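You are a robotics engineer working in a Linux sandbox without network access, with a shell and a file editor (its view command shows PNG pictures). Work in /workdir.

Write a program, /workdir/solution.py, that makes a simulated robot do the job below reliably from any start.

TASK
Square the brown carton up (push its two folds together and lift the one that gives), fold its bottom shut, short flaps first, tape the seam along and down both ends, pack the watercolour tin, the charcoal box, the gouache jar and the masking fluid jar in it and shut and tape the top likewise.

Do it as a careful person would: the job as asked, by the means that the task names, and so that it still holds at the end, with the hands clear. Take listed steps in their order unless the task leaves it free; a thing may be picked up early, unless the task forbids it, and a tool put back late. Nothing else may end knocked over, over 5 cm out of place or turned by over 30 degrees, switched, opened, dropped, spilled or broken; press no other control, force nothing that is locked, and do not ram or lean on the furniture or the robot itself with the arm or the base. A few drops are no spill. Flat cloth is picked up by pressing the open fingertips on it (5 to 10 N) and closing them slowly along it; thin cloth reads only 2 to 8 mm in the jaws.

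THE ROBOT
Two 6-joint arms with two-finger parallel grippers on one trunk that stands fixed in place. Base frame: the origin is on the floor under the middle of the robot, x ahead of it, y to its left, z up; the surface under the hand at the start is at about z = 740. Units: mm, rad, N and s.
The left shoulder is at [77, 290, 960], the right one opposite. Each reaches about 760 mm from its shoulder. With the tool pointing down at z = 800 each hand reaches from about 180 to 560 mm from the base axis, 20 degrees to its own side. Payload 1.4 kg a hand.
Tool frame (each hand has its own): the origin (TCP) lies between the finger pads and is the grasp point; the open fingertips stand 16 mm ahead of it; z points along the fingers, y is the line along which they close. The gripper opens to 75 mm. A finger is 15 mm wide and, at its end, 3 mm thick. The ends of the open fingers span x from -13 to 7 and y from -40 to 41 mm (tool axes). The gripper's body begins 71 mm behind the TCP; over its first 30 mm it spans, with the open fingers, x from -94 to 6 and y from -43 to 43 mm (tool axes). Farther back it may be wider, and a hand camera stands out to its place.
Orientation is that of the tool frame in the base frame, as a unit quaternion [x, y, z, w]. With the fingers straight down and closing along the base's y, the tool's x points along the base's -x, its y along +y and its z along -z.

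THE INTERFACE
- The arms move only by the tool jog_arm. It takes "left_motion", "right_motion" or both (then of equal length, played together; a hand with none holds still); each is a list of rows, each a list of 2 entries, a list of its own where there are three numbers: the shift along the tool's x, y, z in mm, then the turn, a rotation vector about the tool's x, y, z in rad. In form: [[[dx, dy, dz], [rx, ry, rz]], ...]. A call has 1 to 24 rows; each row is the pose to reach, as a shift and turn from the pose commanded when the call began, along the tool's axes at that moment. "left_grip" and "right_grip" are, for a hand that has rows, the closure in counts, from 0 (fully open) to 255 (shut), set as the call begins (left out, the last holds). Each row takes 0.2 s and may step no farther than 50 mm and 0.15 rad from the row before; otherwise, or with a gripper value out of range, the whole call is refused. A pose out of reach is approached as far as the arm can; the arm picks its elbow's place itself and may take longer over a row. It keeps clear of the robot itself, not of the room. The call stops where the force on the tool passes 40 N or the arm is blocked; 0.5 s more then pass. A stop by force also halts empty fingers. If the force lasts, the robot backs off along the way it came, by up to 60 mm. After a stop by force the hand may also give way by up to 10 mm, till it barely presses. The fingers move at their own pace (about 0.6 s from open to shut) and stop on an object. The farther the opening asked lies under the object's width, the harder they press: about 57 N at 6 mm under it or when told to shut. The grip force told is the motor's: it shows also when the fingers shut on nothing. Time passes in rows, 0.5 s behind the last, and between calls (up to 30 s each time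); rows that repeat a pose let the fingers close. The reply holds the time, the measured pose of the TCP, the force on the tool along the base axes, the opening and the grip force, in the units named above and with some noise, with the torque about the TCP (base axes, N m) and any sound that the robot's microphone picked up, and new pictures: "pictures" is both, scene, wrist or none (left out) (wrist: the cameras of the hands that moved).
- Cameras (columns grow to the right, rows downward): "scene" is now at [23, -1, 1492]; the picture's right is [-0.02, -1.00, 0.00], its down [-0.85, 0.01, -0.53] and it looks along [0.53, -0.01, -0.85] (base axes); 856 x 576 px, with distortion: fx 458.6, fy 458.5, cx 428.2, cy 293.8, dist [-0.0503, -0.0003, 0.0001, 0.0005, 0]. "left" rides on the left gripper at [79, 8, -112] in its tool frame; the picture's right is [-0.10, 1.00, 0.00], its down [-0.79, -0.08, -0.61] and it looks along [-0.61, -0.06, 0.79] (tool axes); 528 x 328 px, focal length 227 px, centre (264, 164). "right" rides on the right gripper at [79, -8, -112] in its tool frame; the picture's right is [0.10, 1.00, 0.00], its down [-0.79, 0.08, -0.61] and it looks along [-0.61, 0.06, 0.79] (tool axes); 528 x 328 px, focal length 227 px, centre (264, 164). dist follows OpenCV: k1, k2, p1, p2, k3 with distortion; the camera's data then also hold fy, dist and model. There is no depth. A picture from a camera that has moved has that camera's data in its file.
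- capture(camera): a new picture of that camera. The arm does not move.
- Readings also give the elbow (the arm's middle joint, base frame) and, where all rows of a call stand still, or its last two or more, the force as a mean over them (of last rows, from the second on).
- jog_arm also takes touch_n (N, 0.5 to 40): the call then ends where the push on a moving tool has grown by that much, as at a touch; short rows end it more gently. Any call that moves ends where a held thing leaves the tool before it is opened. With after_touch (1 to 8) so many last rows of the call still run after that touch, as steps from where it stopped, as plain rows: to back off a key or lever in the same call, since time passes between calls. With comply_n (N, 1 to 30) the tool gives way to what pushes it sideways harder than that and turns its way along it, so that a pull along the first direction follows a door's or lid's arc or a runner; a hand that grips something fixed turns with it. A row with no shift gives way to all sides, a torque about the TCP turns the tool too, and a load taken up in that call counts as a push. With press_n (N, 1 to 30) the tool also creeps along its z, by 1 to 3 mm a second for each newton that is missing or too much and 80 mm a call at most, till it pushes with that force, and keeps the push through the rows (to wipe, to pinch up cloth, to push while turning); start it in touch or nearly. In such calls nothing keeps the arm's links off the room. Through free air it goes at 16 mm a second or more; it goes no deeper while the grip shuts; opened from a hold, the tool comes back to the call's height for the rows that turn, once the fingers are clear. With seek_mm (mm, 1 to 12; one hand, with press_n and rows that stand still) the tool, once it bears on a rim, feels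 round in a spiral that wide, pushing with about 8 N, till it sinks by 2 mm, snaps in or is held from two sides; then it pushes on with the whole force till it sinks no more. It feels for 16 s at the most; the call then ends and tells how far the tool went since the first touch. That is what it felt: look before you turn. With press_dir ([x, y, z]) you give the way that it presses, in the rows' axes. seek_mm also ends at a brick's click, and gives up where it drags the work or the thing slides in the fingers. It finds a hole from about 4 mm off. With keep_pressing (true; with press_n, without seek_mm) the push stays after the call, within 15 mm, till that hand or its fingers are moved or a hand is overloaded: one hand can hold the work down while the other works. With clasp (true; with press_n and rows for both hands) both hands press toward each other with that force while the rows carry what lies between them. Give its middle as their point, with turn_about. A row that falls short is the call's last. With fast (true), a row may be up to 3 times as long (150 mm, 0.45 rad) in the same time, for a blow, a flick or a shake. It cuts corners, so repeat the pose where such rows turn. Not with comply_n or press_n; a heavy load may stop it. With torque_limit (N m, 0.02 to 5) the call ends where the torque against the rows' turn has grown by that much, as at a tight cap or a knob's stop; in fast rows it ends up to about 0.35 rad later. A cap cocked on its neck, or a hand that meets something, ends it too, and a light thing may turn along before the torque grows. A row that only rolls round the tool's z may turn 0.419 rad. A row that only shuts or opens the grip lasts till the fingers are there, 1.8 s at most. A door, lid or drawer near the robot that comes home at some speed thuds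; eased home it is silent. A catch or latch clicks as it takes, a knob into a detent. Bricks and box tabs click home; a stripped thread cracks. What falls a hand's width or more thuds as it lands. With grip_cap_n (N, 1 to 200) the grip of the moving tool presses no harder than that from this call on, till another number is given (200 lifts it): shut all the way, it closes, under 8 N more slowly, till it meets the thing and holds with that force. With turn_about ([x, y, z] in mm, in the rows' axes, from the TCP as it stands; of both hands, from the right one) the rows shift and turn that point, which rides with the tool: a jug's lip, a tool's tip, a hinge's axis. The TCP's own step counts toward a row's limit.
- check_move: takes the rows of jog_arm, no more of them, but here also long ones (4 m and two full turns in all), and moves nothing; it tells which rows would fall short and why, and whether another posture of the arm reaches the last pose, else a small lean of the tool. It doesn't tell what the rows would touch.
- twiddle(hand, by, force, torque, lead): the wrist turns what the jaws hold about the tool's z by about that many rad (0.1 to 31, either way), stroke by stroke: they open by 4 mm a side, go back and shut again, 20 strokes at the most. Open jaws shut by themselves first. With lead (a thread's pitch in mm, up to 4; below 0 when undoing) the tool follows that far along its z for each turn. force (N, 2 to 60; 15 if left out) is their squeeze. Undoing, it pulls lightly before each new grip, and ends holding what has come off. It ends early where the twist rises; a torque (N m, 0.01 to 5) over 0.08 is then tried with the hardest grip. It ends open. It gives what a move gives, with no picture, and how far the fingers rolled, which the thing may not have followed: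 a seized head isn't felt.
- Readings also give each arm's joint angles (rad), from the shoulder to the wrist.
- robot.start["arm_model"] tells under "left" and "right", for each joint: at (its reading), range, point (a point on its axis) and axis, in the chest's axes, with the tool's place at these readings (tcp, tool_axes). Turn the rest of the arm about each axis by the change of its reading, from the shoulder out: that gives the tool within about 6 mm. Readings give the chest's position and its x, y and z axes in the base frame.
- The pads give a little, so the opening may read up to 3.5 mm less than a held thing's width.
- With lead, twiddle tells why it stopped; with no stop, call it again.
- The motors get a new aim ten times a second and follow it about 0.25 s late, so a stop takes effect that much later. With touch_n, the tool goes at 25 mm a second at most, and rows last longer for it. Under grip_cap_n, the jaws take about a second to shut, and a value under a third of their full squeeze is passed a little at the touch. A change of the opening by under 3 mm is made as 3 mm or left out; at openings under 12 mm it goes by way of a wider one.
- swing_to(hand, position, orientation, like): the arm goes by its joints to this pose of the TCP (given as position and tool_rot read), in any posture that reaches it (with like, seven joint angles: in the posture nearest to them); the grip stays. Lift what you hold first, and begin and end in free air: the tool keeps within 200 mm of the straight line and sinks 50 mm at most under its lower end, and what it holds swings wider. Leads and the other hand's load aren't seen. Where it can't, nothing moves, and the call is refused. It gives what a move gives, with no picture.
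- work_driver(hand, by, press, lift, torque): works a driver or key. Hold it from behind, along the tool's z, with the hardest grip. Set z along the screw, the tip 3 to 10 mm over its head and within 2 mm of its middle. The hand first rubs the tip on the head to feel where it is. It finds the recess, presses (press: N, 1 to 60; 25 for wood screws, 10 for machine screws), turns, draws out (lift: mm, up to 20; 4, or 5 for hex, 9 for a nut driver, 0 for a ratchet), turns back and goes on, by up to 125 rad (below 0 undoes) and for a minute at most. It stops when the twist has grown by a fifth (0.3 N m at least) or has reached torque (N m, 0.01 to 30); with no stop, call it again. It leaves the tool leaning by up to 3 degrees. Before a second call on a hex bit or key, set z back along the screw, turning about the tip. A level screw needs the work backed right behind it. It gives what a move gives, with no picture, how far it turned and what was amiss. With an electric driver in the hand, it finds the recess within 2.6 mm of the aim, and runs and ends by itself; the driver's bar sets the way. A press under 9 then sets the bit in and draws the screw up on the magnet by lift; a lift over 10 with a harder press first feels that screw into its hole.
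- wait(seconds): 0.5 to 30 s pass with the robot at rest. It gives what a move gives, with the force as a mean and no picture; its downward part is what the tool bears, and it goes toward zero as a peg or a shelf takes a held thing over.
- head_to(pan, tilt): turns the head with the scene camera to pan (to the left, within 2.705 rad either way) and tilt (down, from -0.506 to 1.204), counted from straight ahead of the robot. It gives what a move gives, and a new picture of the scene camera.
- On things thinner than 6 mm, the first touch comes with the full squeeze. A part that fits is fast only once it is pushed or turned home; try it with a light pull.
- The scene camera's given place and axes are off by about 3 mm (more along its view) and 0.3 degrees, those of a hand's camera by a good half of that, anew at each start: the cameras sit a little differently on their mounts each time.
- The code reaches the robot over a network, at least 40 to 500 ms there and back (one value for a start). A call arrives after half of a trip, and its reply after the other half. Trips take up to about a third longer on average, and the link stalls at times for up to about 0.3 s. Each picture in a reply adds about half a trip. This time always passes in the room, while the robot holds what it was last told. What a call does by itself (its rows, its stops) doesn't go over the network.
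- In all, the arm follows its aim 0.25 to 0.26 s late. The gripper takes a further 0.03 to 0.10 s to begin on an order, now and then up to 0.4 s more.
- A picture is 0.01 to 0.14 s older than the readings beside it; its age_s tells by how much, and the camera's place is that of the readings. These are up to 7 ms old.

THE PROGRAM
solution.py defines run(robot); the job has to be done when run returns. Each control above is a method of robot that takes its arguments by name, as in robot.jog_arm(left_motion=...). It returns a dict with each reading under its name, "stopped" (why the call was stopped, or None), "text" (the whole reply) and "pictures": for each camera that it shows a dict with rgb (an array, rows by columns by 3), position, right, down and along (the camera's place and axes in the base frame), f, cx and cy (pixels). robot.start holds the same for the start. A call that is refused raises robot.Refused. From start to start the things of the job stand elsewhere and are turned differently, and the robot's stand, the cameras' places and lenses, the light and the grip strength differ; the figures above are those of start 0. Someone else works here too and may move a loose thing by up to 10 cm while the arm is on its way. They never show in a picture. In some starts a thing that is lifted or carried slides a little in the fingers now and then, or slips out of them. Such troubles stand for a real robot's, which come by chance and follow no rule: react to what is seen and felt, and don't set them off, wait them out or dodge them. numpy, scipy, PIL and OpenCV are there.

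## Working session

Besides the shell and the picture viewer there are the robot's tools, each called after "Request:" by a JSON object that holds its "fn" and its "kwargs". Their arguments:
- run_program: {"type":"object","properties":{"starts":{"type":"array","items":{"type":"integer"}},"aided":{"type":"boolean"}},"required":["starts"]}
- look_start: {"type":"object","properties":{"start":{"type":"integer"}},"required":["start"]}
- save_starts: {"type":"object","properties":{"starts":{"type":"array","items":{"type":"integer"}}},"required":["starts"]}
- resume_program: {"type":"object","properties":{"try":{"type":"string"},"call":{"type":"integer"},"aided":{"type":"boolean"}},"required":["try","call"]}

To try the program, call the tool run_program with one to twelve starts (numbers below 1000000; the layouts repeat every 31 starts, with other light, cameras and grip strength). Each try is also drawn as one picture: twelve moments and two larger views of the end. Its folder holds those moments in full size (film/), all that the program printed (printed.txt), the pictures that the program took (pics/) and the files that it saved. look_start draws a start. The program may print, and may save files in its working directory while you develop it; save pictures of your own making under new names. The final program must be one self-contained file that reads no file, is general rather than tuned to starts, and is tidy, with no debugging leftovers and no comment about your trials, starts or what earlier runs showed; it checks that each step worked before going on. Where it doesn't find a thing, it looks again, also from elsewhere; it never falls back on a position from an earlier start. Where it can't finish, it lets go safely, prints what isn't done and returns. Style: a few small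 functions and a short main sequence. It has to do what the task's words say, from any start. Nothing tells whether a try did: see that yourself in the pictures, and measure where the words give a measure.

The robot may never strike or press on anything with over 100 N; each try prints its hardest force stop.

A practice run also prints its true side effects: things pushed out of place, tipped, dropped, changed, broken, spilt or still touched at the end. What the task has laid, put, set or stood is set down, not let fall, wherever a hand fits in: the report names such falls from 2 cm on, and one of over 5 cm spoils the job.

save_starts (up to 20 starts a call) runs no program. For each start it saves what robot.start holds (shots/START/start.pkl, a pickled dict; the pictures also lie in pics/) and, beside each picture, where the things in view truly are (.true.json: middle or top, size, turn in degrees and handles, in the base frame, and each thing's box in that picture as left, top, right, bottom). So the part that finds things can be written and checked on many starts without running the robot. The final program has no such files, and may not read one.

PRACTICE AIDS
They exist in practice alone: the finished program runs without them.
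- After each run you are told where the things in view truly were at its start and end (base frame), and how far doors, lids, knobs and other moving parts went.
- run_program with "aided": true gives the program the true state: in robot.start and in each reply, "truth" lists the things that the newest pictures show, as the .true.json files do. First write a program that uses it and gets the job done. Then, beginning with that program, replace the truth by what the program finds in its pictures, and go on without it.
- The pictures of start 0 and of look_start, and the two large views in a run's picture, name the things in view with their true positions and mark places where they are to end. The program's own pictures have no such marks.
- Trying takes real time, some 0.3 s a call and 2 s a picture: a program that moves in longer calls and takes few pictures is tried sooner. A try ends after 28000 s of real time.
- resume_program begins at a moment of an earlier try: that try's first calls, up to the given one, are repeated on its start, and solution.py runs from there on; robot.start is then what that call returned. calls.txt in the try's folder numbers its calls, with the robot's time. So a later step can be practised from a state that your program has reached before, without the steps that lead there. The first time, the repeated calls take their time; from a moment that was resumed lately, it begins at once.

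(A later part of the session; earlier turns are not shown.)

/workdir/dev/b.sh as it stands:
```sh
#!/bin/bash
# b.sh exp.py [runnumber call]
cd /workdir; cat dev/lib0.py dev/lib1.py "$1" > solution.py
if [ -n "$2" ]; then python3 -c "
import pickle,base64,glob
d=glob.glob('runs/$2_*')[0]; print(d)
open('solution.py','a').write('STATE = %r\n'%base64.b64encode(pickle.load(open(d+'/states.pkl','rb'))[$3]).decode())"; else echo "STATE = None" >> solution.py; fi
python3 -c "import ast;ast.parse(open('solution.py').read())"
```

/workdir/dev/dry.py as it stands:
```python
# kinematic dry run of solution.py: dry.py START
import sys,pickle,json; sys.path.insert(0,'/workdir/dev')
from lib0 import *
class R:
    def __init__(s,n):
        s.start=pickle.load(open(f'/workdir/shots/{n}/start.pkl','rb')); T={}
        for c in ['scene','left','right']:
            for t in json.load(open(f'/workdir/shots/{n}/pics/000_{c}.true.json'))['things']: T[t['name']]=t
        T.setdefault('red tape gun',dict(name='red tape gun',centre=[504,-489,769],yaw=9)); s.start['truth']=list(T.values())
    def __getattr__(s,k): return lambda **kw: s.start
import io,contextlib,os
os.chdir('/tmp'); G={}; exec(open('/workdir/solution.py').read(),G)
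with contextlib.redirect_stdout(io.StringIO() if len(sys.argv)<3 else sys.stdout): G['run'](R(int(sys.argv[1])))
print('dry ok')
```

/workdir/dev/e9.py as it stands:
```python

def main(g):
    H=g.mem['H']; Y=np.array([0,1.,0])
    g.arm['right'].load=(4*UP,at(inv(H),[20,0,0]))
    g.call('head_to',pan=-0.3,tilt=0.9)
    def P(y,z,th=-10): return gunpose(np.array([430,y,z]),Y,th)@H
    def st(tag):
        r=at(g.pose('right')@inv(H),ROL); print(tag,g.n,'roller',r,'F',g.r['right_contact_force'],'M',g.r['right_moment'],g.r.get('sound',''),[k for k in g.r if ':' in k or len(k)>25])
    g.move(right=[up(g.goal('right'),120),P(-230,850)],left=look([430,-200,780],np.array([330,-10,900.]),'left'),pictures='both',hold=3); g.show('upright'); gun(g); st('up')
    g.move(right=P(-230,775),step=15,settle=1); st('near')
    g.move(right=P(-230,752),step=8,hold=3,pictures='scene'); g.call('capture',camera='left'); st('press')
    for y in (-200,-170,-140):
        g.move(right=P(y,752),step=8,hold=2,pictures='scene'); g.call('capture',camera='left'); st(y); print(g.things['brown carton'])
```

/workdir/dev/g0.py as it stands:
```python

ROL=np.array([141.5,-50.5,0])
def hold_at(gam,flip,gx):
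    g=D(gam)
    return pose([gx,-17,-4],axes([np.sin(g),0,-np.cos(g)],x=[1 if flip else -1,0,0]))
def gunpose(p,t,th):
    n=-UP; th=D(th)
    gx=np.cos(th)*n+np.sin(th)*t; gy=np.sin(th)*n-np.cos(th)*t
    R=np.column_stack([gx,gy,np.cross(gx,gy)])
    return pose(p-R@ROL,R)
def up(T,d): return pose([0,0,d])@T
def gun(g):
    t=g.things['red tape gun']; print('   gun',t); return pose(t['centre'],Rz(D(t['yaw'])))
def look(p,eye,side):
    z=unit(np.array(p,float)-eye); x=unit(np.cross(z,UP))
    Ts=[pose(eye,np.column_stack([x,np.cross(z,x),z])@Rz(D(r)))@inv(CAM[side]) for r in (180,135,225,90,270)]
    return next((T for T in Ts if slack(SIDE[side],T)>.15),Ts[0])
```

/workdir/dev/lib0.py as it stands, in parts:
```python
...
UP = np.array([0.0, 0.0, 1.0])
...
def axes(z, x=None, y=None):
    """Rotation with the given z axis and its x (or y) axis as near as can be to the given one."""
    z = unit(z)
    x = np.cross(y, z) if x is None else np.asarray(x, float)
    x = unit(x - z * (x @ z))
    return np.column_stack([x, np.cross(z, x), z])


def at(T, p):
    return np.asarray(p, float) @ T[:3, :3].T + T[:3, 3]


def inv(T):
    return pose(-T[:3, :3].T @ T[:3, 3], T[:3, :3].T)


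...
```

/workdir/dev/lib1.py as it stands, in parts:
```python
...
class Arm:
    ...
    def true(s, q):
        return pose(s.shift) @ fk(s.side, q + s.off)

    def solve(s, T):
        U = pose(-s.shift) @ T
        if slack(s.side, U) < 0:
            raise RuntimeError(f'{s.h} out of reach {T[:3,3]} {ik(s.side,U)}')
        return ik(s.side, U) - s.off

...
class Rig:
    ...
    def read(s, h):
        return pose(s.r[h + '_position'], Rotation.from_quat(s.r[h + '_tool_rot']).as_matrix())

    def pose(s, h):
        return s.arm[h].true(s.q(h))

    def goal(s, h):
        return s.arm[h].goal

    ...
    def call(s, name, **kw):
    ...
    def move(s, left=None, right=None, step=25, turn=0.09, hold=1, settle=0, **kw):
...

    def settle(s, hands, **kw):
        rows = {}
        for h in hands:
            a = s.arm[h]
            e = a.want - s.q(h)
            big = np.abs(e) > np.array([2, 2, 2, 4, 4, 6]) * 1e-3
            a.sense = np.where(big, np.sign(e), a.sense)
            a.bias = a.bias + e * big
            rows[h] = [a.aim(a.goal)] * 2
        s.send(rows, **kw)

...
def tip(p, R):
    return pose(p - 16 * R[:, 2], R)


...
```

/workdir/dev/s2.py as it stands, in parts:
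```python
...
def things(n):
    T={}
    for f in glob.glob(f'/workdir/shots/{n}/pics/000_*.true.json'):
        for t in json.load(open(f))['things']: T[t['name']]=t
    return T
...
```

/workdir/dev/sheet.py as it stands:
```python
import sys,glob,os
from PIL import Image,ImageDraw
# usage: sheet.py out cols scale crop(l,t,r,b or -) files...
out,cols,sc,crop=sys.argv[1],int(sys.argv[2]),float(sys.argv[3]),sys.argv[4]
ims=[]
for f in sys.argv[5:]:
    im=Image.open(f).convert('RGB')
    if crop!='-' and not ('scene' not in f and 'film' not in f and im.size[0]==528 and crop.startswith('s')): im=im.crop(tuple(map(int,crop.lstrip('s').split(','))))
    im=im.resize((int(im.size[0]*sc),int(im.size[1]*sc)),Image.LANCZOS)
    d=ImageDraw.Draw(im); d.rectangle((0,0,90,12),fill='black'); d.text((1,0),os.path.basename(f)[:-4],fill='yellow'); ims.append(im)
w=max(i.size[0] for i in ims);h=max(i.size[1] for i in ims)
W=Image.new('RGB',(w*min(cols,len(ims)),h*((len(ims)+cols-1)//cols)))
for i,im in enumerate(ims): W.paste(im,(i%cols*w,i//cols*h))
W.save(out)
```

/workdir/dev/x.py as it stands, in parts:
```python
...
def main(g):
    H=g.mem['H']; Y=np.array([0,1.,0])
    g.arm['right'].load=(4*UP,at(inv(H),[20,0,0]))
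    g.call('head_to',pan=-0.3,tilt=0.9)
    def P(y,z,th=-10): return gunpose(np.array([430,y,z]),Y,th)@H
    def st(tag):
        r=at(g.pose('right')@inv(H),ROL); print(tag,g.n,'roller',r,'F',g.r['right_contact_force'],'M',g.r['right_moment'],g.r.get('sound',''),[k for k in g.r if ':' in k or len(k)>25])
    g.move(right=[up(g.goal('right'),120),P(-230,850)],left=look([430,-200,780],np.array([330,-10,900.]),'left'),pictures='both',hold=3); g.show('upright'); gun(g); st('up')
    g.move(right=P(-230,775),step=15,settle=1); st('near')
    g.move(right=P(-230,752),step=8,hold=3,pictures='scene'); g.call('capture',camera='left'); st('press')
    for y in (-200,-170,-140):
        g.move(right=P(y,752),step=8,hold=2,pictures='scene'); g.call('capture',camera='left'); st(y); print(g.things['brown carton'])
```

Request:
{"fn": "resume_program", "kwargs": {"try": "018_start1", "call": 21, "aided": true}}

```text
start 1: the program ran to its end; ended at 47 s after 1 calls; force stops 0; side effects: kit gun is still touched; picture: runs/019_start1/film.png
truly, at the start (base frame, mm): brown carton middle [402.0, -53.0, 742.0], turned -97.0 degrees; watercolour tin middle [436.0, 133.0, 751.0], turned 90.0 degrees; brown carton inside top [358.0, -48.0, 813.0], turned -97.0 degrees; charcoal box middle [624.0, 222.0, 753.0], turned 26.0 degrees; gouache jar middle [421.0, 218.0, 761.0], turned 131.0 degrees; masking fluid jar middle [577.0, 105.0, 761.0], turned -72.0 degrees; brown carton back bottom flap middle [300.0, -182.0, 751.0], turned to 0.0 degrees (shut 90.0, open 0.0); brown carton front bottom flap middle [317.0, -43.0, 742.0], turned to 0.0 degrees (shut 90.0, open 0.0); brown carton left bottom flap middle [324.0, -14.0, 748.0], turned to 0.0 degrees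 (shut 90.0, open 0.0); brown carton back wall middle [386.0, -192.0, 751.0], turned to 178.0 degrees (shut 90.0, open 0.0); brown carton left wall middle [406.0, -23.0, 748.0], turned to 2.0 degrees (shut 90.0, open 0.0); brown carton left top flap middle [488.0, -33.0, 748.0], turned to 0.0 degrees (shut 90.0, open 0.0); brown carton back top flap middle [472.0, -202.0, 751.0], turned to 0.0 degrees (shut 90.0, open 0.0); brown carton front top flap middle [488.0, -63.0, 742.0], turned to 0.0 degrees (shut 90.0, open 0.0)
truly, at the end (base frame, mm): brown carton middle [402.0, -53.0, 742.0], turned -97.0 degrees; watercolour tin middle [436.0, 133.0, 751.0], turned 90.0 degrees; brown carton inside top [358.0, -48.0, 813.0], turned -97.0 degrees; charcoal box middle [624.0, 222.0, 753.0], turned 26.0 degrees; gouache jar middle [421.0, 218.0, 761.0], turned 131.0 degrees; masking fluid jar middle [577.0, 105.0, 761.0], turned -72.0 degrees; red tape gun middle [439.0, -415.0, 913.0], turned 70.0 degrees; glazing sheet middle [525.0, -730.0, 808.0], turned -90.0 degrees; brown carton back top flap middle [472.0, -202.0, 751.0], turned to 0.0 degrees (shut 90.0, open 0.0); small picture middle [585.0, -730.0, 808.0], turned -90.0 degrees; wooden holder middle [372.0, -737.0, 753.0], turned -90.0 degrees; brown carton back wall middle [386.0, -192.0, 751.0], turned to 178.0 degrees (shut 90.0, open 0.0); slotted stand middle [557.0, -730.0, 754.0], turned -90.0 degrees; brown carton back bottom flap middle [300.0, -182.0, 751.0], turned to 0.0 degrees (shut 90.0, open 0.0); brown carton left bottom flap middle [324.0, -14.0, 748.0], turned to 0.0 degrees (shut 90.0, open 0.0); brown carton left wall middle [406.0, -23.0, 748.0], turned to 2.0 degrees (shut 90.0, open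 0.0)
truly, parts that move: brown carton back bottom flap turns from 90 (shut) to 0 (open) degrees: 0 at the start, 0 to 0 on the way, 0 at the end; brown carton front bottom flap turns from 90 (shut) to 0 (open) degrees: 0 at the start, 0 to 0 on the way, 0 at the end; brown carton left bottom flap turns from 90 (shut) to 0 (open) degrees: 0 at the start, 0 to 0 on the way, 0 at the end; brown carton back wall turns from 90 (shut) to 0 (open) degrees: 178 at the start, 178 to 178 on the way, 178 at the end; brown carton left wall turns from 90 (shut) to 0 (open) degrees: 2 at the start, 2 to 2 on the way, 2 at the end; brown carton left top flap turns from 90 (shut) to 0 (open) degrees: 0 at the start, 0 to 0 on the way, 0 at the end; brown carton back top flap turns from 90 (shut) to 0 (open) degrees: 0 at the start, 0 to 0 on the way, 0 at the end; brown carton front top flap turns from 90 (shut) to 0 (open) degrees: 0 at the start, 0 to 0 on the way, 0 at the end
ERR right out of reach [ 444.1 -469.5  981.5] [-0.6  0.7  1.   1.6  1.3  1.3]
```

```bash
cd /workdir/dev; python3 - <<'EOF'
s=open('lib1.py').read()
s=s.replace("    def settle(s, hands, **kw):","""    def travel(s, left=None, right=None, **kw):
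        way = {}
        for h, p in (('left', left), ('right', right)):
            if p is not None:
                a = s.arm[h]
                qs = [a.want] + [a.solve(T) for T in (p if isinstance(p, list) else [p])]
                way[h] = [a.true(u + (v - u) * t) for u, v in zip(qs, qs[1:]) for t in np.linspace(0, 1, 9)[1:]]
        return s.move(**way, **{'step': 48, 'turn': .145, **kw})

    def settle(s, hands, **kw):""")
open('lib1.py','w').write(s)
s=open('e9.py').read()
s=s.replace("g.move(right=[up(g.goal('right'),120),P(-230,850)]","g.travel(right=P(-230,850)")
open('e9.py','w').write(s)
EOF
cat g0.py e9.py > x.py; ./b.sh dev/x.py 018 21; python3 dry.py 1 v | grep -E "ERR|ok|Err"
```

```text
runs/018_start1
dry ok
```

Request:
{"fn": "resume_program", "kwargs": {"try": "018_start1", "call": 21, "aided": true}}

```text
start 1: the program ran to its end; ended at 60 s after 7 calls; force stops 0; side effects: kit gun is still touched; picture: runs/020_start1/film.png
truly, at the start (base frame, mm): brown carton middle [402.0, -53.0, 742.0], turned -97.0 degrees; watercolour tin middle [436.0, 133.0, 751.0], turned 90.0 degrees; brown carton inside top [358.0, -48.0, 813.0], turned -97.0 degrees; charcoal box middle [624.0, 222.0, 753.0], turned 26.0 degrees; gouache jar middle [421.0, 218.0, 761.0], turned 131.0 degrees; masking fluid jar middle [577.0, 105.0, 761.0], turned -72.0 degrees; brown carton back bottom flap middle [300.0, -182.0, 751.0], turned to 0.0 degrees (shut 90.0, open 0.0); brown carton front bottom flap middle [317.0, -43.0, 742.0], turned to 0.0 degrees (shut 90.0, open 0.0); brown carton left bottom flap middle [324.0, -14.0, 748.0], turned to 0.0 degrees (shut 90.0, open 0.0); brown carton back wall middle [386.0, -192.0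, 751.0], turned to 178.0 degrees (shut 90.0, open 0.0); brown carton left wall middle [406.0, -23.0, 748.0], turned to 2.0 degrees (shut 90.0, open 0.0); brown carton left top flap middle [488.0, -33.0, 748.0], turned to 0.0 degrees (shut 90.0, open 0.0); brown carton back top flap middle [472.0, -202.0, 751.0], turned to 0.0 degrees (shut 90.0, open 0.0); brown carton front top flap middle [488.0, -63.0, 742.0], turned to 0.0 degrees (shut 90.0, open 0.0)
truly, at the end (base frame, mm): watercolour tin middle [436.0, 133.0, 751.0], turned 90.0 degrees; brown carton inside top [358.0, -51.0, 817.0], turned -97.0 degrees; charcoal box middle [624.0, 222.0, 753.0], turned 26.0 degrees; masking fluid jar middle [577.0, 105.0, 761.0], turned -72.0 degrees; red tape gun middle [434.0, -251.0, 910.0], turned -73.0 degrees; brown carton back wall middle [386.0, -193.0, 749.0], turned to 178.0 degrees (shut 90.0, open 0.0); brown carton left wall middle [406.0, -24.0, 753.0], turned to 2.0 degrees (shut 90.0, open 0.0); brown carton front bottom flap middle [317.0, -43.0, 745.0], turned to -0.0 degrees (shut 90.0, open 0.0); brown carton back bottom flap middle [300.0, -183.0, 749.0], turned to 0.0 degrees (shut 90.0, open 0.0); brown carton left bottom flap middle [324.0, -14.0, 753.0], turned to 0.0 degrees (shut 90.0, open 0.0); brown carton front top flap middle [488.0, -63.0, 745.0], turned to 0.0 degrees (shut 90.0, open 0.0); brown carton back top flap middle [472.0, -203.0, 749.0], turned to 0.3 degrees (shut 90.0, open 0.0); brown carton left top flap middle [488.0, -33.0, 753.0], turned to 0.0 degrees (shut 90.0, open 0.0); carton leaflet middle [750.0, -93.0, 873.0], turned -99.0 degrees
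truly, parts that move: brown carton back bottom flap turns from 90 (shut) to 0 (open) degrees: 0 at the start, 0 to 0 on the way, 0 at the end; brown carton front bottom flap turns from 90 (shut) to 0 (open) degrees: 0 at the start, 0 to 0 on the way, -0 at the end; brown carton left bottom flap turns from 90 (shut) to 0 (open) degrees: 0 at the start, 0 to 0 on the way, 0 at the end; brown carton back wall turns from 90 (shut) to 0 (open) degrees: 178 at the start, 178 to 178 on the way, 178 at the end; brown carton left wall turns from 90 (shut) to 0 (open) degrees: 2 at the start, 2 to 2 on the way, 2 at the end; brown carton left top flap turns from 90 (shut) to 0 (open) degrees: 0 at the start, 0 to 0 on the way, 0 at the end; brown carton back top flap turns from 90 (shut) to 0 (open) degrees: 0 at the start, 0 to 0.3 on the way, 0.3 at the end; brown carton front top flap turns from 90 (shut) to 0 (open) degrees: 0 at the start, 0 to 0 on the way, 0 at the end
upright #23 | l p 381,-116,827 off -3,-3,-1 deg 0,0,0 F -2,3,1 w 75.1 | r p 429,-229,1044 off -2,-1,1 deg 0,0,0 F 2,0,-2 w 21.8
   gun {'name': 'red tape gun', 'centre': [424.0, -255.0, 997.0], 'size': [307.0, 125.0, 58.0], 'yaw': -91.0, 'tilt': 90, 'foot_top_z': [835.0, 1158.0], 'handles': [[424.0, -223.0, 1086.0]]}
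up 23 roller [ 426.6 -230.2  850.6] F [1.9, 0.5, -2.4] M [0.12, 0.04, 0.03]  ["left joints allow a turn about the tool's z of", "right joints allow a turn about the tool's z of"]
near 25 roller [ 429.9 -228.6  776.6] F [1.9, 0.7, -4.2] M [0.13, 0.05, 0.03]  ["right joints allow a turn about the tool's z of"]
press 27 roller [ 442.1 -225.3  762.6] F [0.1, -0.9, -0.5] M [0.12, 0.11, 0.03]  ["right joints allow a turn about the tool's z of"]
ERR SHORT 28 right hand out of reach, approached as far as the arm can row 1 (row 1: the arm would meet the other arm; short by 15.0 mm and 0.035 rad)
```

```bash
cd /workdir/dev; rm -f *.png; d=$(ls -d ../runs/*start* | tail -1); ls $d/pics/*.png; python3 sheet.py a.png 4 0.8 s200,100,728,428 $(ls $d/pics/*.png | grep -v right | tail -10)
```

```text
../runs/020_start1/pics/029_scene.png
../runs/020_start1/pics/030_scene.png
../runs/020_start1/pics/031_left.png
../runs/020_start1/pics/031_right.png
../runs/020_start1/pics/031_scene.png
../runs/020_start1/pics/034_scene.png
../runs/020_start1/pics/035_left.png
../runs/020_start1/pics/036_scene.png
```

View /workdir/dev/a.png

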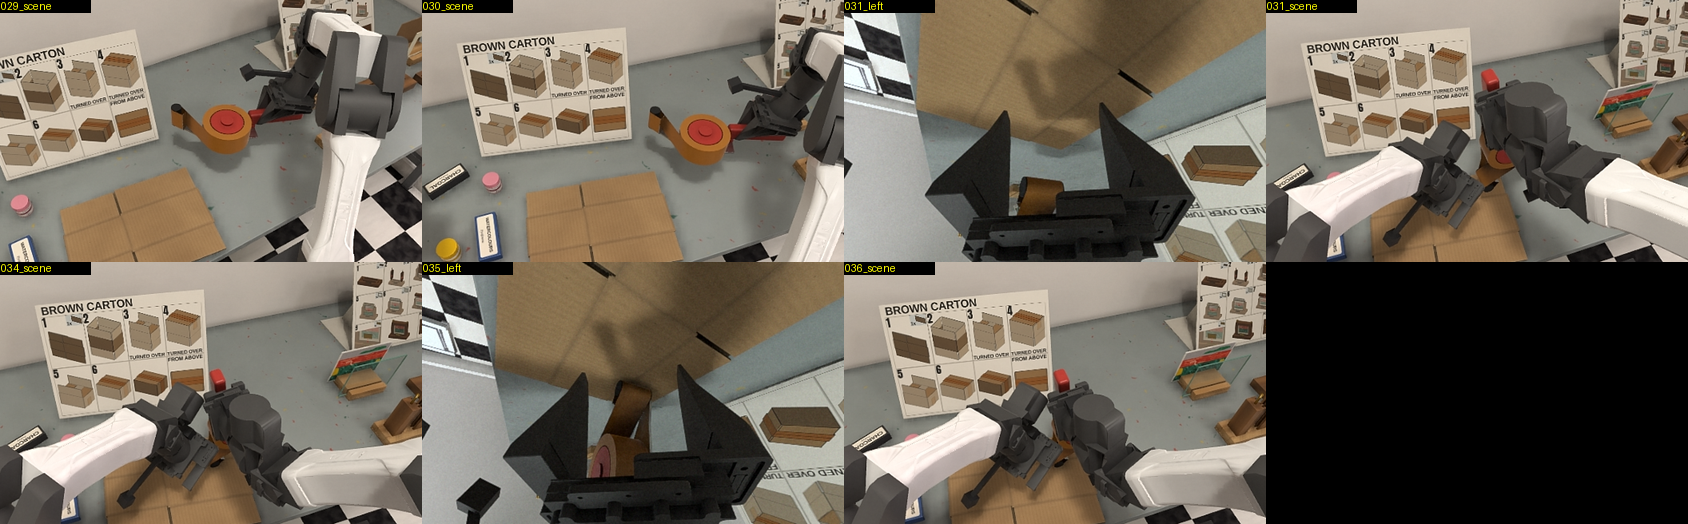

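View /workdir/runs/020_start1/film.png

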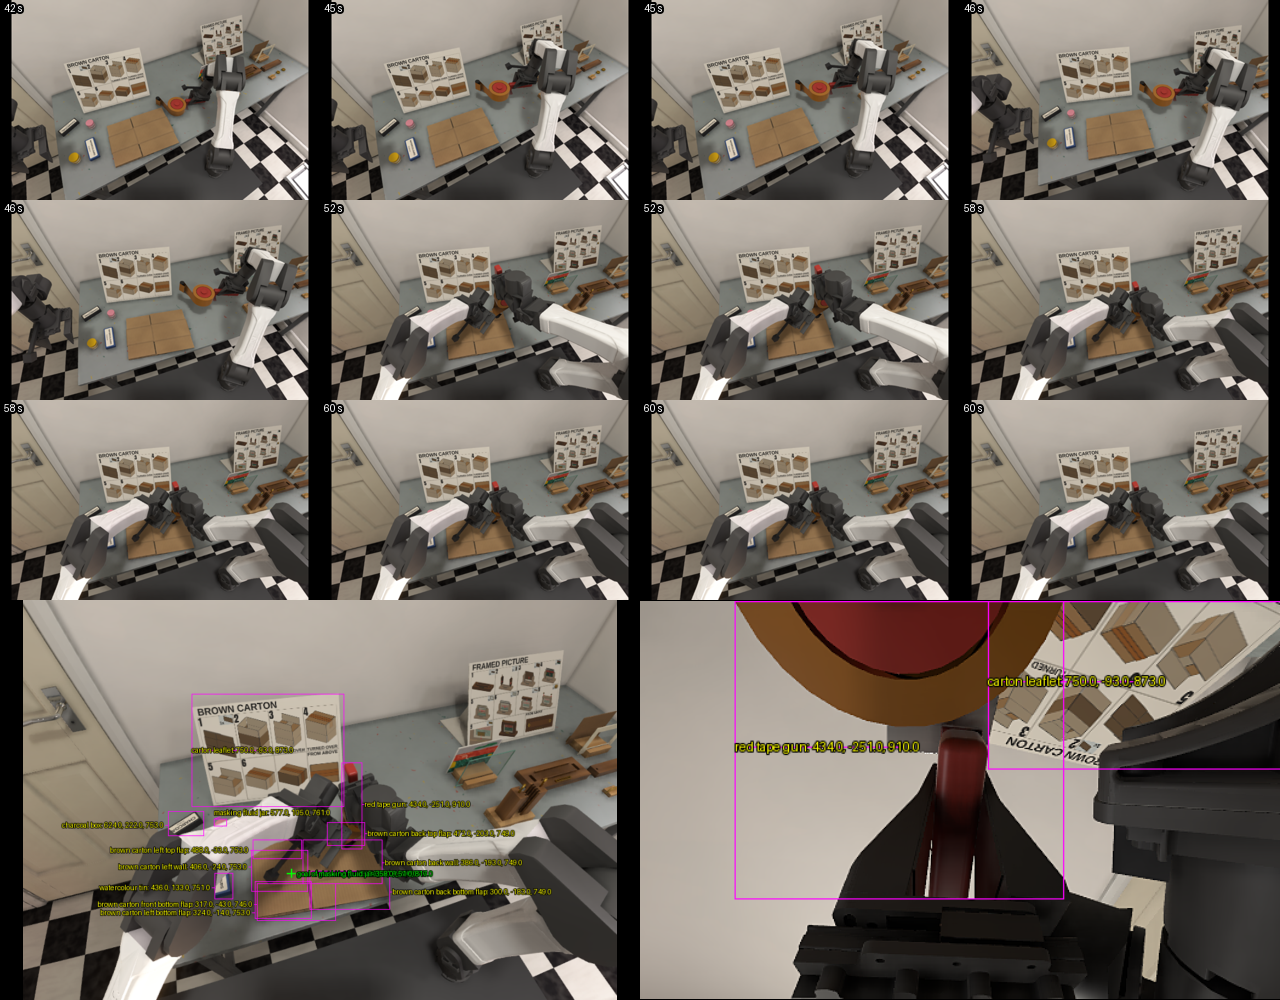

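```bash
cd /workdir/dev; cat > e9.py <<'EOF'

def main(g):
    H=g.mem['H']; Y=np.array([0,1.,0])
    def P(y,z,th=-10): return gunpose(np.array([430,y,z]),Y,th)@H
    def st(tag):
        r=at(g.pose('right')@inv(H),ROL); print(tag,g.n,'roller',r,'F',g.r['right_contact_force'],'M',g.r['right_moment'],[(k,g.r[k]) for k in g.r if 'sound' in k or 'hear' in k or 'micro' in k], g.things['inside']['top'],g.things['inside']['yaw'])
    g.move(left=pose([0,200,80])@g.goal('left'),step=40)
    g.travel(left=tip(np.array([400,30,800.]),axes([.2,-1,-.7],x=[-1,0,0])),left_grip=0); g.call('capture',camera='left')
    for y in (-210,-190,-170):
        g.move(right=P(y,748),step=6,hold=3,pictures='scene');  st(y); g.call('capture',camera='left')
    print(g.r['text'][:1500])
    for z in (790,830):
        g.move(right=P(y,z),step=6,hold=3,pictures='scene');  st(z); g.call('capture',camera='left')
EOF
cat g0.py e9.py > x.py; ./b.sh dev/x.py 020 27; python3 dry.py 1 v | grep -E "ERR|ok|Err"
```

```text
runs/020_start1
dry ok
```

Request:
{"fn": "resume_program", "kwargs": {"try": "020_start1", "call": 27, "aided": true}}

```text
start 1: the program ran to its end; ended at 81 s after 13 calls; force stops 0; side effects: kit gun is still touched; picture: runs/021_start1/film.png
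truly, at the start (base frame, mm): brown carton middle [402.0, -53.0, 742.0], turned -97.0 degrees; watercolour tin middle [436.0, 133.0, 751.0], turned 90.0 degrees; brown carton inside top [358.0, -48.0, 813.0], turned -97.0 degrees; charcoal box middle [624.0, 222.0, 753.0], turned 26.0 degrees; gouache jar middle [421.0, 218.0, 761.0], turned 131.0 degrees; masking fluid jar middle [577.0, 105.0, 761.0], turned -72.0 degrees; brown carton back bottom flap middle [300.0, -182.0, 751.0], turned to 0.0 degrees (shut 90.0, open 0.0); brown carton front bottom flap middle [317.0, -43.0, 742.0], turned to 0.0 degrees (shut 90.0, open 0.0); brown carton left bottom flap middle [324.0, -14.0, 748.0], turned to 0.0 degrees (shut 90.0, open 0.0); brown carton back wall middle [386.0, -192.0, 751.0], turned to 178.0 degrees (shut 90.0, open 0.0); brown carton left wall middle [406.0, -23.0, 748.0], turned to 2.0 degrees (shut 90.0, open 0.0); brown carton left top flap middle [488.0, -33.0, 748.0], turned to 0.0 degrees (shut 90.0, open 0.0); brown carton back top flap middle [472.0, -202.0, 751.0], turned to 0.0 degrees (shut 90.0, open 0.0); brown carton front top flap middle [488.0, -63.0, 742.0], turned to 0.0 degrees (shut 90.0, open 0.0)
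truly, at the end (base frame, mm): brown carton middle [402.0, -53.0, 742.0], turned -97.0 degrees; watercolour tin middle [436.0, 133.0, 751.0], turned 90.0 degrees; brown carton inside top [358.0, -48.0, 813.0], turned -97.0 degrees; charcoal box middle [624.0, 222.0, 753.0], turned 26.0 degrees; gouache jar middle [421.0, 218.0, 761.0], turned 131.0 degrees; masking fluid jar middle [577.0, 105.0, 761.0], turned -72.0 degrees; red tape gun middle [426.0, -195.0, 976.0], turned -87.0 degrees; brown carton left wall middle [406.0, -23.0, 748.0], turned to 2.0 degrees (shut 90.0, open 0.0); brown carton left bottom flap middle [324.0, -14.0, 748.0], turned to 0.0 degrees (shut 90.0, open 0.0); brown carton front bottom flap middle [317.0, -43.0, 742.0], turned to -0.0 degrees (shut 90.0, open 0.0); brown carton left top flap middle [488.0, -33.0, 748.0], turned to 0.0 degrees (shut 90.0, open 0.0); brown carton front top flap middle [488.0, -63.0, 742.0], turned to 0.0 degrees (shut 90.0, open 0.0); brown carton back wall middle [386.0, -192.0, 751.0], turned to 178.0 degrees (shut 90.0, open 0.0); brown carton back bottom flap middle [300.0, -182.0, 751.0], turned to 0.0 degrees (shut 90.0, open 0.0); brown carton back top flap middle [472.0, -202.0, 750.0], turned to 0.3 degrees (shut 90.0, open 0.0); carton leaflet middle [750.0, -93.0, 873.0], turned -99.0 degrees
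truly, parts that move: brown carton back bottom flap turns from 90 (shut) to 0 (open) degrees: 0 at the start, 0 to 0 on the way, 0 at the end; brown carton front bottom flap turns from 90 (shut) to 0 (open) degrees: 0 at the start, 0 to 0 on the way, -0 at the end; brown carton left bottom flap turns from 90 (shut) to 0 (open) degrees: 0 at the start, 0 to 0 on the way, 0 at the end; brown carton back wall turns from 90 (shut) to 0 (open) degrees: 178 at the start, 178 to 178 on the way, 178 at the end; brown carton left wall turns from 90 (shut) to 0 (open) degrees: 2 at the start, 2 to 2 on the way, 2 at the end; brown carton left top flap turns from 90 (shut) to 0 (open) degrees: 0 at the start, 0 to 0 on the way, 0 at the end; brown carton back top flap turns from 90 (shut) to 0 (open) degrees: 0 at the start, 0 to 0.3 on the way, 0.3 at the end; brown carton front top flap turns from 90 (shut) to 0 (open) degrees: 0 at the start, 0 to 0 on the way, 0 at the end
-210 31 roller [ 448.7 -206.6  763.6] F [-2.0, -1.1, -0.8] M [0.0, 0.13, 0.0] [] [358.0, -51.0, 817.0] -97.0
-190 33 roller [ 448.4 -183.8  763.3] F [-1.6, -1.4, -1.9] M [0.06, 0.0, 0.02] [] [358.0, -51.0, 817.0] -97.0
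-170 35 roller [ 447.7 -161.6  763.7] F [-1.5, -2.2, -1.3] M [0.14, 0.04, 0.03] [] [358.0, -48.0, 814.0] -97.0
taken
790 37 roller [ 430.7 -170.8  790.3] F [0.8, 0.3, -6.0] M [0.11, 0.0, 0.04] [] [358.0, -48.0, 813.0] -97.0
830 39 roller [ 429.1 -169.1  828.4] F [0.1, 0.4, -6.1] M [0.15, 0.02, 0.01] [] [358.0, -48.0, 813.0] -97.0
```

```bash
cd /workdir/dev; rm -f *.png; d=$(ls -d ../runs/*start* | tail -1); python3 sheet.py a.png 3 1 s200,150,728,478 $(ls $d/pics/*left.png | tail -6) $(ls $d/pics/*scene.png | tail -3)
```

```text
(no output)
```

View /workdir/dev/a.png

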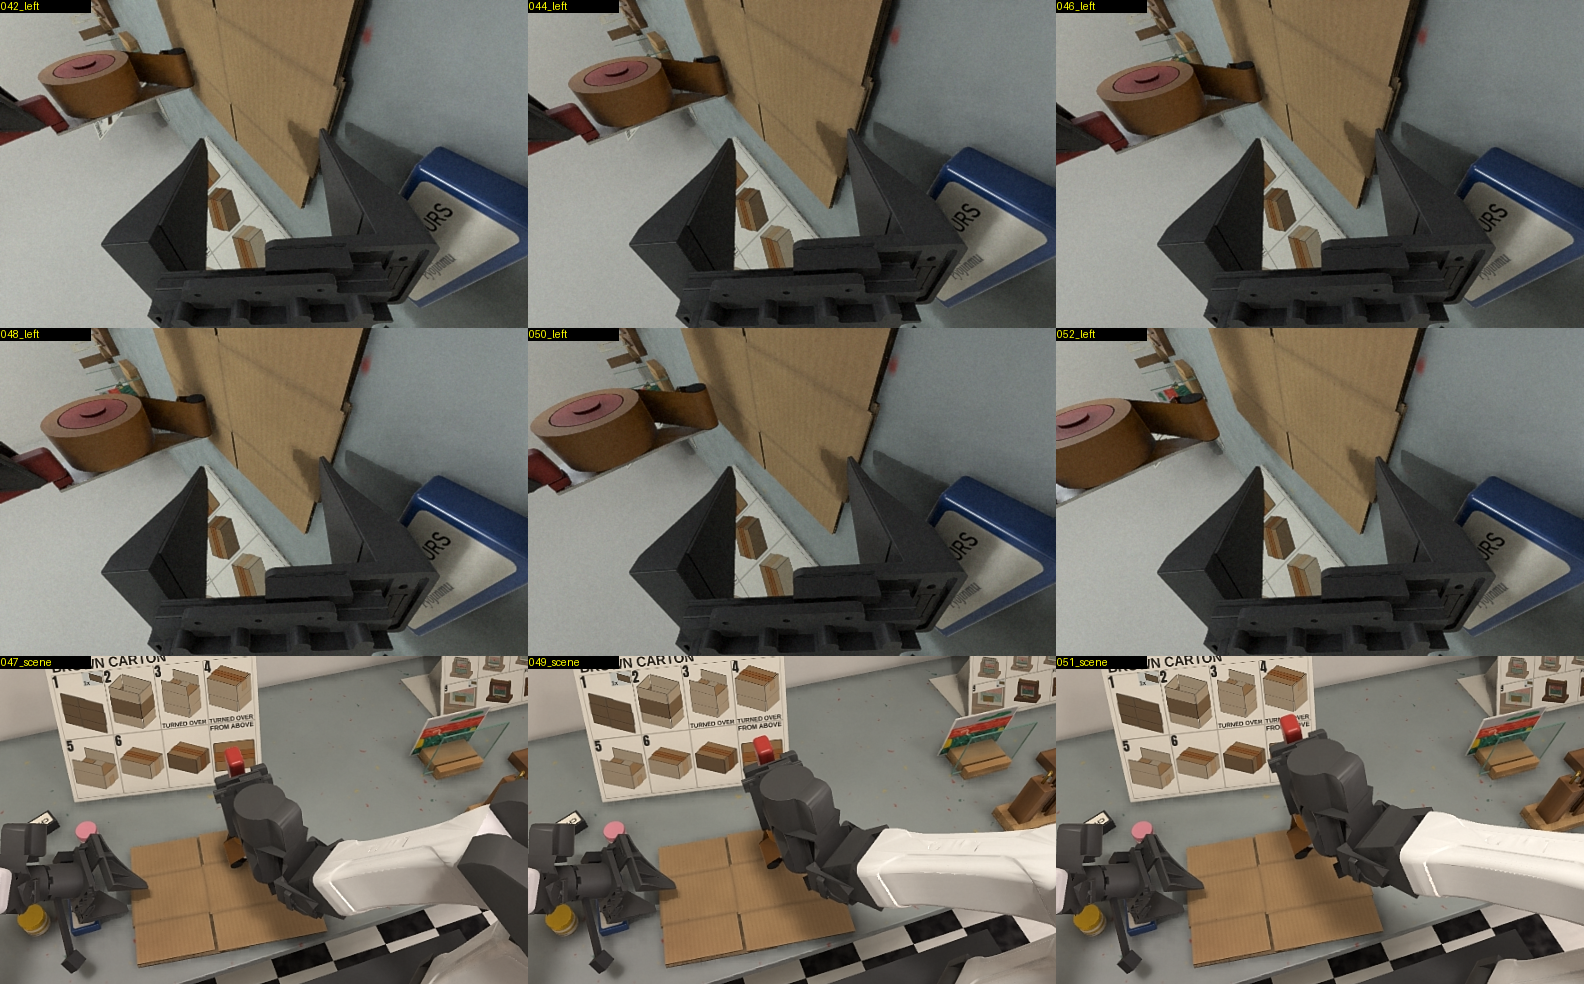

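```bash
cd /workdir/dev; cat > e9.py <<'EOF'

def main(g):
    H=g.mem['H']; Y=np.array([0,1.,0])
    def P(y,z,th=-25): return gunpose(np.array([400,y,z]),Y,th)@H
    def st(tag):
        G=g.pose('right')@inv(H); r=at(G,ROL); print(tag,g.n,'roller',r,'axis',G[:3,2]*57,'F',g.r['right_contact_force'],'M',g.r['right_moment'],[(k,g.r[k]) for k in g.r if 'sound' in k or 'hear' in k or 'micro' in k], g.things['inside']['top'],g.things['inside']['yaw'])
    def push(F): g.arm['right'].push=(-F*UP,at(inv(H),ROL))
    g.move(right=P(-260,790),step=25); g.move(right=P(-260,768),step=10,settle=1); st('near')
    for F,y in ((4,-260),(8,-260),(8,-230),(14,-230),(14,-200),(14,-170)):
        push(F); g.move(right=P(y,762),step=6,hold=3);  st((F,y)); g.call('capture',camera='left')
    print(g.r.keys())
    push(0)
    for z in (790,830):
        g.move(right=P(y,z),step=6,hold=3,pictures='scene');  st(z); g.call('capture',camera='left')
EOF
cat g0.py e9.py > x.py; ./b.sh dev/x.py 021 39; python3 dry.py 1 v | grep -E "ERR|ok|Err"
```

```text
runs/021_start1
dry ok
```

Request:
{"fn": "resume_program", "kwargs": {"try": "021_start1", "call": 39, "aided": true}}

```text
start 1: the program ran to its end; ended at 107 s after 19 calls; force stops 0; side effects: kit gun is still touched; picture: runs/022_start1/film.png
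truly, at the start (base frame, mm): brown carton middle [402.0, -53.0, 742.0], turned -97.0 degrees; watercolour tin middle [436.0, 133.0, 751.0], turned 90.0 degrees; brown carton inside top [358.0, -48.0, 813.0], turned -97.0 degrees; charcoal box middle [624.0, 222.0, 753.0], turned 26.0 degrees; gouache jar middle [421.0, 218.0, 761.0], turned 131.0 degrees; masking fluid jar middle [577.0, 105.0, 761.0], turned -72.0 degrees; brown carton back bottom flap middle [300.0, -182.0, 751.0], turned to 0.0 degrees (shut 90.0, open 0.0); brown carton front bottom flap middle [317.0, -43.0, 742.0], turned to 0.0 degrees (shut 90.0, open 0.0); brown carton left bottom flap middle [324.0, -14.0, 748.0], turned to 0.0 degrees (shut 90.0, open 0.0); brown carton back wall middle [386.0, -192.0, 751.0], turned to 178.0 degrees (shut 90.0, open 0.0); brown carton left wall middle [406.0, -23.0, 748.0], turned to 2.0 degrees (shut 90.0, open 0.0); brown carton left top flap middle [488.0, -33.0, 748.0], turned to 0.0 degrees (shut 90.0, open 0.0); brown carton back top flap middle [472.0, -202.0, 751.0], turned to 0.0 degrees (shut 90.0, open 0.0); brown carton front top flap middle [488.0, -63.0, 742.0], turned to 0.0 degrees (shut 90.0, open 0.0)
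truly, at the end (base frame, mm): brown carton middle [402.0, -53.0, 742.0], turned -97.0 degrees; watercolour tin middle [436.0, 133.0, 751.0], turned 90.0 degrees; brown carton inside top [358.0, -48.0, 813.0], turned -97.0 degrees; charcoal box middle [624.0, 222.0, 753.0], turned 26.0 degrees; gouache jar middle [421.0, 218.0, 761.0], turned 131.0 degrees; masking fluid jar middle [577.0, 105.0, 761.0], turned -72.0 degrees; red tape gun middle [396.0, -160.0, 980.0], turned -89.0 degrees; brown carton left wall middle [406.0, -23.0, 748.0], turned to 2.0 degrees (shut 90.0, open 0.0); brown carton left bottom flap middle [324.0, -14.0, 748.0], turned to 0.0 degrees (shut 90.0, open 0.0); brown carton front bottom flap middle [317.0, -43.0, 742.0], turned to -0.0 degrees (shut 90.0, open 0.0); brown carton left top flap middle [488.0, -33.0, 748.0], turned to 0.0 degrees (shut 90.0, open 0.0); brown carton front top flap middle [488.0, -63.0, 742.0], turned to 0.0 degrees (shut 90.0, open 0.0); brown carton back wall middle [386.0, -192.0, 751.0], turned to 178.0 degrees (shut 90.0, open 0.0); brown carton back bottom flap middle [300.0, -182.0, 751.0], turned to 0.0 degrees (shut 90.0, open 0.0); brown carton back top flap middle [472.0, -202.0, 750.0], turned to 0.3 degrees (shut 90.0, open 0.0); carton leaflet middle [750.0, -93.0, 873.0], turned -99.0 degrees
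truly, parts that move: brown carton back bottom flap turns from 90 (shut) to 0 (open) degrees: 0 at the start, 0 to 0 on the way, 0 at the end; brown carton front bottom flap turns from 90 (shut) to 0 (open) degrees: 0 at the start, 0 to 0 on the way, -0 at the end; brown carton left bottom flap turns from 90 (shut) to 0 (open) degrees: 0 at the start, 0 to 0 on the way, 0 at the end; brown carton back wall turns from 90 (shut) to 0 (open) degrees: 178 at the start, 178 to 178 on the way, 178 at the end; brown carton left wall turns from 90 (shut) to 0 (open) degrees: 2 at the start, 2 to 2 on the way, 2 at the end; brown carton left top flap turns from 90 (shut) to 0 (open) degrees: 0 at the start, 0 to 0 on the way, 0 at the end; brown carton back top flap turns from 90 (shut) to 0 (open) degrees: 0 at the start, 0 to 0.3 on the way, 0.3 at the end; brown carton front top flap turns from 90 (shut) to 0 (open) degrees: 0 at the start, 0 to 0 on the way, 0 at the end
near 42 roller [ 401.4 -259.9  769.7] axis [-57.    0.1  -0.3] F [1.1, 1.0, -4.1] M [0.2, 0.04, 0.04] [] [358.0, -48.0, 813.0] -97.0
(4, -260) 43 roller [ 397.7 -266.3  760.9] axis [-57.    0.8   0.4] F [-1.5, 0.3, 0.8] M [-0.06, 0.16, -0.05] [] [358.0, -51.0, 817.0] -97.0
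(8, -260) 45 roller [ 398.8 -265.4  759.8] axis [-57.    0.7   0.3] F [-1.5, 0.8, 6.5] M [-0.22, 0.26, -0.07] [] [358.0, -51.0, 817.0] -97.0
(8, -230) 47 roller [ 394.5 -245.   759.8] axis [-57.    1.2   0.8] F [-0.8, -2.7, 3.0] M [-0.46, -0.07, 0.09] [] [358.0, -51.0, 817.0] -97.0
(14, -230) 49 roller [ 393.6 -244.1  758.3] axis [-57.    1.2   1.2] F [-0.5, -1.2, 11.0] M [-0.77, -0.09, 0.04] [] [358.0, -51.0, 817.0] -97.0
(14, -200) 51 roller [ 388.7 -232.2  758.5] axis [-56.9   2.    1.9] F [0.0, -3.4, 8.8] M [-1.01, -0.29, 0.1] [] [358.0, -51.0, 817.0] -97.0
(14, -170) 53 roller [ 382.3 -212.7  759.6] axis [-56.9   2.1   2.8] F [0.1, -3.0, 8.7] M [-1.12, -0.21, 0.1] [] [358.0, -51.0, 817.0] -97.0
dict_keys(['stopped', 'text', 'clock', 'left_position', 'left_tool_rot', 'left_contact_force', 'left_mean force', 'left_moment', 'left_width', 'left_grip_force', 'left_joint angles', 'left_elbow', 'right_position', 'right_tool_rot', 'right_contact_force', 'right_mean force', 'right_moment', 'right_width', 'right_grip_force', 'right_joint angles', 'right_elbow', "right joints allow a turn about the tool's z of", 'chest position', 'chest axes', 'head pan, tilt', 'truth', 'pictures', 'taken'])
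790 55 roller [ 399.  -173.6  789.8] axis [-57.    1.1  -0.4] F [0.2, 0.3, -6.1] M [0.22, -0.06, -0.01] [] [358.0, -48.0, 813.0] -97.0
830 57 roller [ 398.9 -173.3  831.2] axis [-57.    0.9  -0.4] F [0.4, -1.0, -4.3] M [0.2, -0.03, -0.02] [] [358.0, -48.0, 813.0] -97.0
```

```bash
cd /workdir/dev; rm -f *.png; d=$(ls -d ../runs/*start* | tail -1); python3 sheet.py a.png 4 1.2 0,0,300,200 $(ls $d/pics/*left.png | tail -8)
```

```text
(no output)
```

View /workdir/dev/a.png

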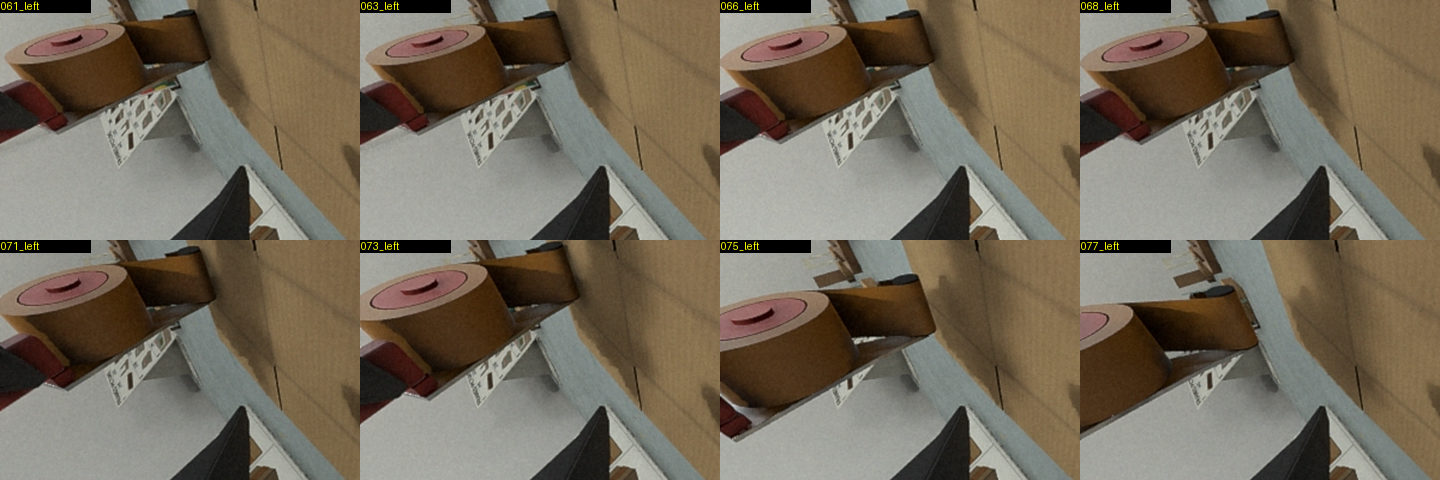

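```bash
cd /workdir/dev; cat > e9.py <<'EOF'

def main(g):
    H=g.mem['H']; Y=np.array([0,1.,0])
    def P(y,z,th=-25): return gunpose(np.array([400,y,z]),Y,th)@H
    def st(tag):
        G=g.pose('right')@inv(H); r=at(G,ROL); print(tag,g.n,'roller',r,'axis',G[:3,2]*57,'F',g.r['right_contact_force'],'M',g.r['right_moment'],[(k,g.r[k]) for k in g.r if 'sound' in k or 'hear' in k or 'micro' in k], g.things['inside']['top'],g.things['inside']['yaw'])
    def push(F,T=0): g.arm['right'].push=(-F*UP+T*Y,at(inv(H),ROL))
    for th,y0,y1 in ((28,-230,-160),(-25,-160,-230),(-60,-280,-220)):
        g.move(right=P(y0,800,th),step=40,turn=.14); g.move(right=P(y0,768,th),step=10); 
        push(8); g.move(right=P(y0,762,th),step=6,hold=3);  st(th)
        push(8,2*np.sign(y1-y0)); g.move(right=P(y1,762,th),step=8,hold=2);  st(th); g.call('capture',camera='left')
        push(0); g.move(right=P(y1,800,th),step=10,hold=1);  st(th); g.call('capture',camera='left')
    T=P(-60,900,0); 
    g.move(left=up(g.goal('left'),60))
    g.move(right=gunpose(np.array([400,-130,880.]),np.array([-.7,.714,0]),0)@H,step=40,turn=.14); g.call('capture',camera='left')
EOF
cat g0.py e9.py > x.py; ./b.sh dev/x.py 022 57; python3 dry.py 1 v | grep -E "ERR|ok|Err"
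```

```text
runs/022_start1
dry ok
```

```bash
cd /workdir/dev; sed -i 's/np.array(\[400,-130,880.\]),np.array(\[-.7,.714,0\])/np.array([470,-90,850.]),np.array([.5,.866,0])/' e9.py; cat g0.py e9.py > x.py; ./b.sh dev/x.py 022 57; python3 dry.py 1 v | grep -E "ERR|ok|Err"
```

```text
runs/022_start1
dry ok
```

Request:
{"fn": "resume_program", "kwargs": {"try": "022_start1", "call": 57, "aided": true}}

```text
start 1: the program ran to its end; ended at 148 s after 24 calls; force stops 0; side effects: kit gun is still touched; picture: runs/023_start1/film.png
truly, at the start (base frame, mm): brown carton middle [402.0, -53.0, 742.0], turned -97.0 degrees; watercolour tin middle [436.0, 133.0, 751.0], turned 90.0 degrees; brown carton inside top [358.0, -48.0, 813.0], turned -97.0 degrees; charcoal box middle [624.0, 222.0, 753.0], turned 26.0 degrees; gouache jar middle [421.0, 218.0, 761.0], turned 131.0 degrees; masking fluid jar middle [577.0, 105.0, 761.0], turned -72.0 degrees; brown carton back bottom flap middle [300.0, -182.0, 751.0], turned to 0.0 degrees (shut 90.0, open 0.0); brown carton front bottom flap middle [317.0, -43.0, 742.0], turned to 0.0 degrees (shut 90.0, open 0.0); brown carton left bottom flap middle [324.0, -14.0, 748.0], turned to 0.0 degrees (shut 90.0, open 0.0); brown carton back wall middle [386.0, -192.0, 751.0], turned to 178.0 degrees (shut 90.0, open 0.0); brown carton left wall middle [406.0, -23.0, 748.0], turned to 2.0 degrees (shut 90.0, open 0.0); brown carton left top flap middle [488.0, -33.0, 748.0], turned to 0.0 degrees (shut 90.0, open 0.0); brown carton back top flap middle [472.0, -202.0, 751.0], turned to 0.0 degrees (shut 90.0, open 0.0); brown carton front top flap middle [488.0, -63.0, 742.0], turned to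 0.0 degrees (shut 90.0, open 0.0)
truly, at the end (base frame, mm): brown carton middle [402.0, -53.0, 742.0], turned -97.0 degrees; watercolour tin middle [436.0, 133.0, 751.0], turned 90.0 degrees; brown carton inside top [358.0, -48.0, 813.0], turned -97.0 degrees; charcoal box middle [624.0, 222.0, 753.0], turned 26.0 degrees; gouache jar middle [421.0, 218.0, 761.0], turned 131.0 degrees; masking fluid jar middle [577.0, 105.0, 761.0], turned -72.0 degrees; red tape gun middle [441.0, -136.0, 991.0], turned -43.0 degrees; brown carton left wall middle [406.0, -23.0, 748.0], turned to 2.0 degrees (shut 90.0, open 0.0); brown carton left bottom flap middle [324.0, -14.0, 748.0], turned to 0.0 degrees (shut 90.0, open 0.0); brown carton left top flap middle [488.0, -33.0, 748.0], turned to 0.0 degrees (shut 90.0, open 0.0); brown carton front bottom flap middle [317.0, -43.0, 742.0], turned to 0.0 degrees (shut 90.0, open 0.0); brown carton front top flap middle [488.0, -63.0, 742.0], turned to 0.0 degrees (shut 90.0, open 0.0); brown carton back wall middle [386.0, -192.0, 751.0], turned to 178.0 degrees (shut 90.0, open 0.0); brown carton back bottom flap middle [300.0, -182.0, 751.0], turned to 0.0 degrees (shut 90.0, open 0.0); brown carton back top flap middle [472.0, -202.0, 750.0], turned to 0.3 degrees (shut 90.0, open 0.0); carton leaflet middle [750.0, -93.0, 873.0], turned -99.0 degrees
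truly, parts that move: brown carton back bottom flap turns from 90 (shut) to 0 (open) degrees: 0 at the start, 0 to 0 on the way, 0 at the end; brown carton front bottom flap turns from 90 (shut) to 0 (open) degrees: 0 at the start, 0 to 0 on the way, 0 at the end; brown carton left bottom flap turns from 90 (shut) to 0 (open) degrees: 0 at the start, 0 to 0 on the way, 0 at the end; brown carton back wall turns from 90 (shut) to 0 (open) degrees: 178 at the start, 178 to 178 on the way, 178 at the end; brown carton left wall turns from 90 (shut) to 0 (open) degrees: 2 at the start, 2 to 2 on the way, 2 at the end; brown carton left top flap turns from 90 (shut) to 0 (open) degrees: 0 at the start, 0 to 0 on the way, 0 at the end; brown carton back top flap turns from 90 (shut) to 0 (open) degrees: 0 at the start, 0 to 0.3 on the way, 0.3 at the end; brown carton front top flap turns from 90 (shut) to 0 (open) degrees: 0 at the start, 0 to 0 on the way, 0 at the end
28 60 roller [ 396.2 -228.8  758.6] axis [-57.   -0.1   0.7] F [-0.6, -1.9, 5.5] M [0.84, 0.03, 0.11] [] [358.0, -51.0, 817.0] -97.0
28 61 roller [ 386.7 -147.5  761.7] axis [-56.9  -2.3   1. ] F [1.3, -0.8, 1.1] M [0.67, 0.01, 0.07] [] [358.0, -48.0, 813.0] -97.0
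28 63 roller [ 401.9 -156.3  801.8] axis [-57.    0.2  -0.3] F [0.2, -0.3, -6.5] M [-0.05, -0.05, 0.0] [] [358.0, -48.0, 813.0] -97.0
-25 67 roller [ 399.8 -162.3  761.5] axis [-57.    0.    0.1] F [-1.9, 0.7, 8.3] M [-0.29, 0.36, -0.07] [] [358.0, -51.0, 817.0] -97.0
-25 68 roller [ 386.1 -257.8  759.8] axis [-56.9   2.    1.8] F [1.2, 2.8, 3.8] M [-0.2, 0.02, -0.06] [] [358.0, -51.0, 817.0] -97.0
-25 70 roller [ 400.3 -236.9  800.4] axis [-57.    0.3  -0.2] F [0.1, -0.8, -6.4] M [0.22, 0.02, -0.03] [] [358.0, -48.0, 813.0] -97.0
-60 74 roller [ 398.  -279.2  757.9] axis [-57.   -0.4   0.4] F [0.0, -0.6, 4.9] M [-0.82, -0.04, 0.03] [] [358.0, -51.0, 817.0] -97.0
-60 75 roller [ 407.7 -207.1  758.3] axis [-57.   -1.6  -0.3] F [-0.9, -2.4, 5.6] M [-1.16, -0.11, 0.17] [] [358.0, -51.0, 817.0] -97.0
-60 77 roller [ 402.9 -212.4  794.3] axis [-57.   -0.5  -0.3] F [0.6, 1.1, -5.6] M [0.34, 0.01, 0.04] [] [358.0, -48.0, 813.0] -97.0
```

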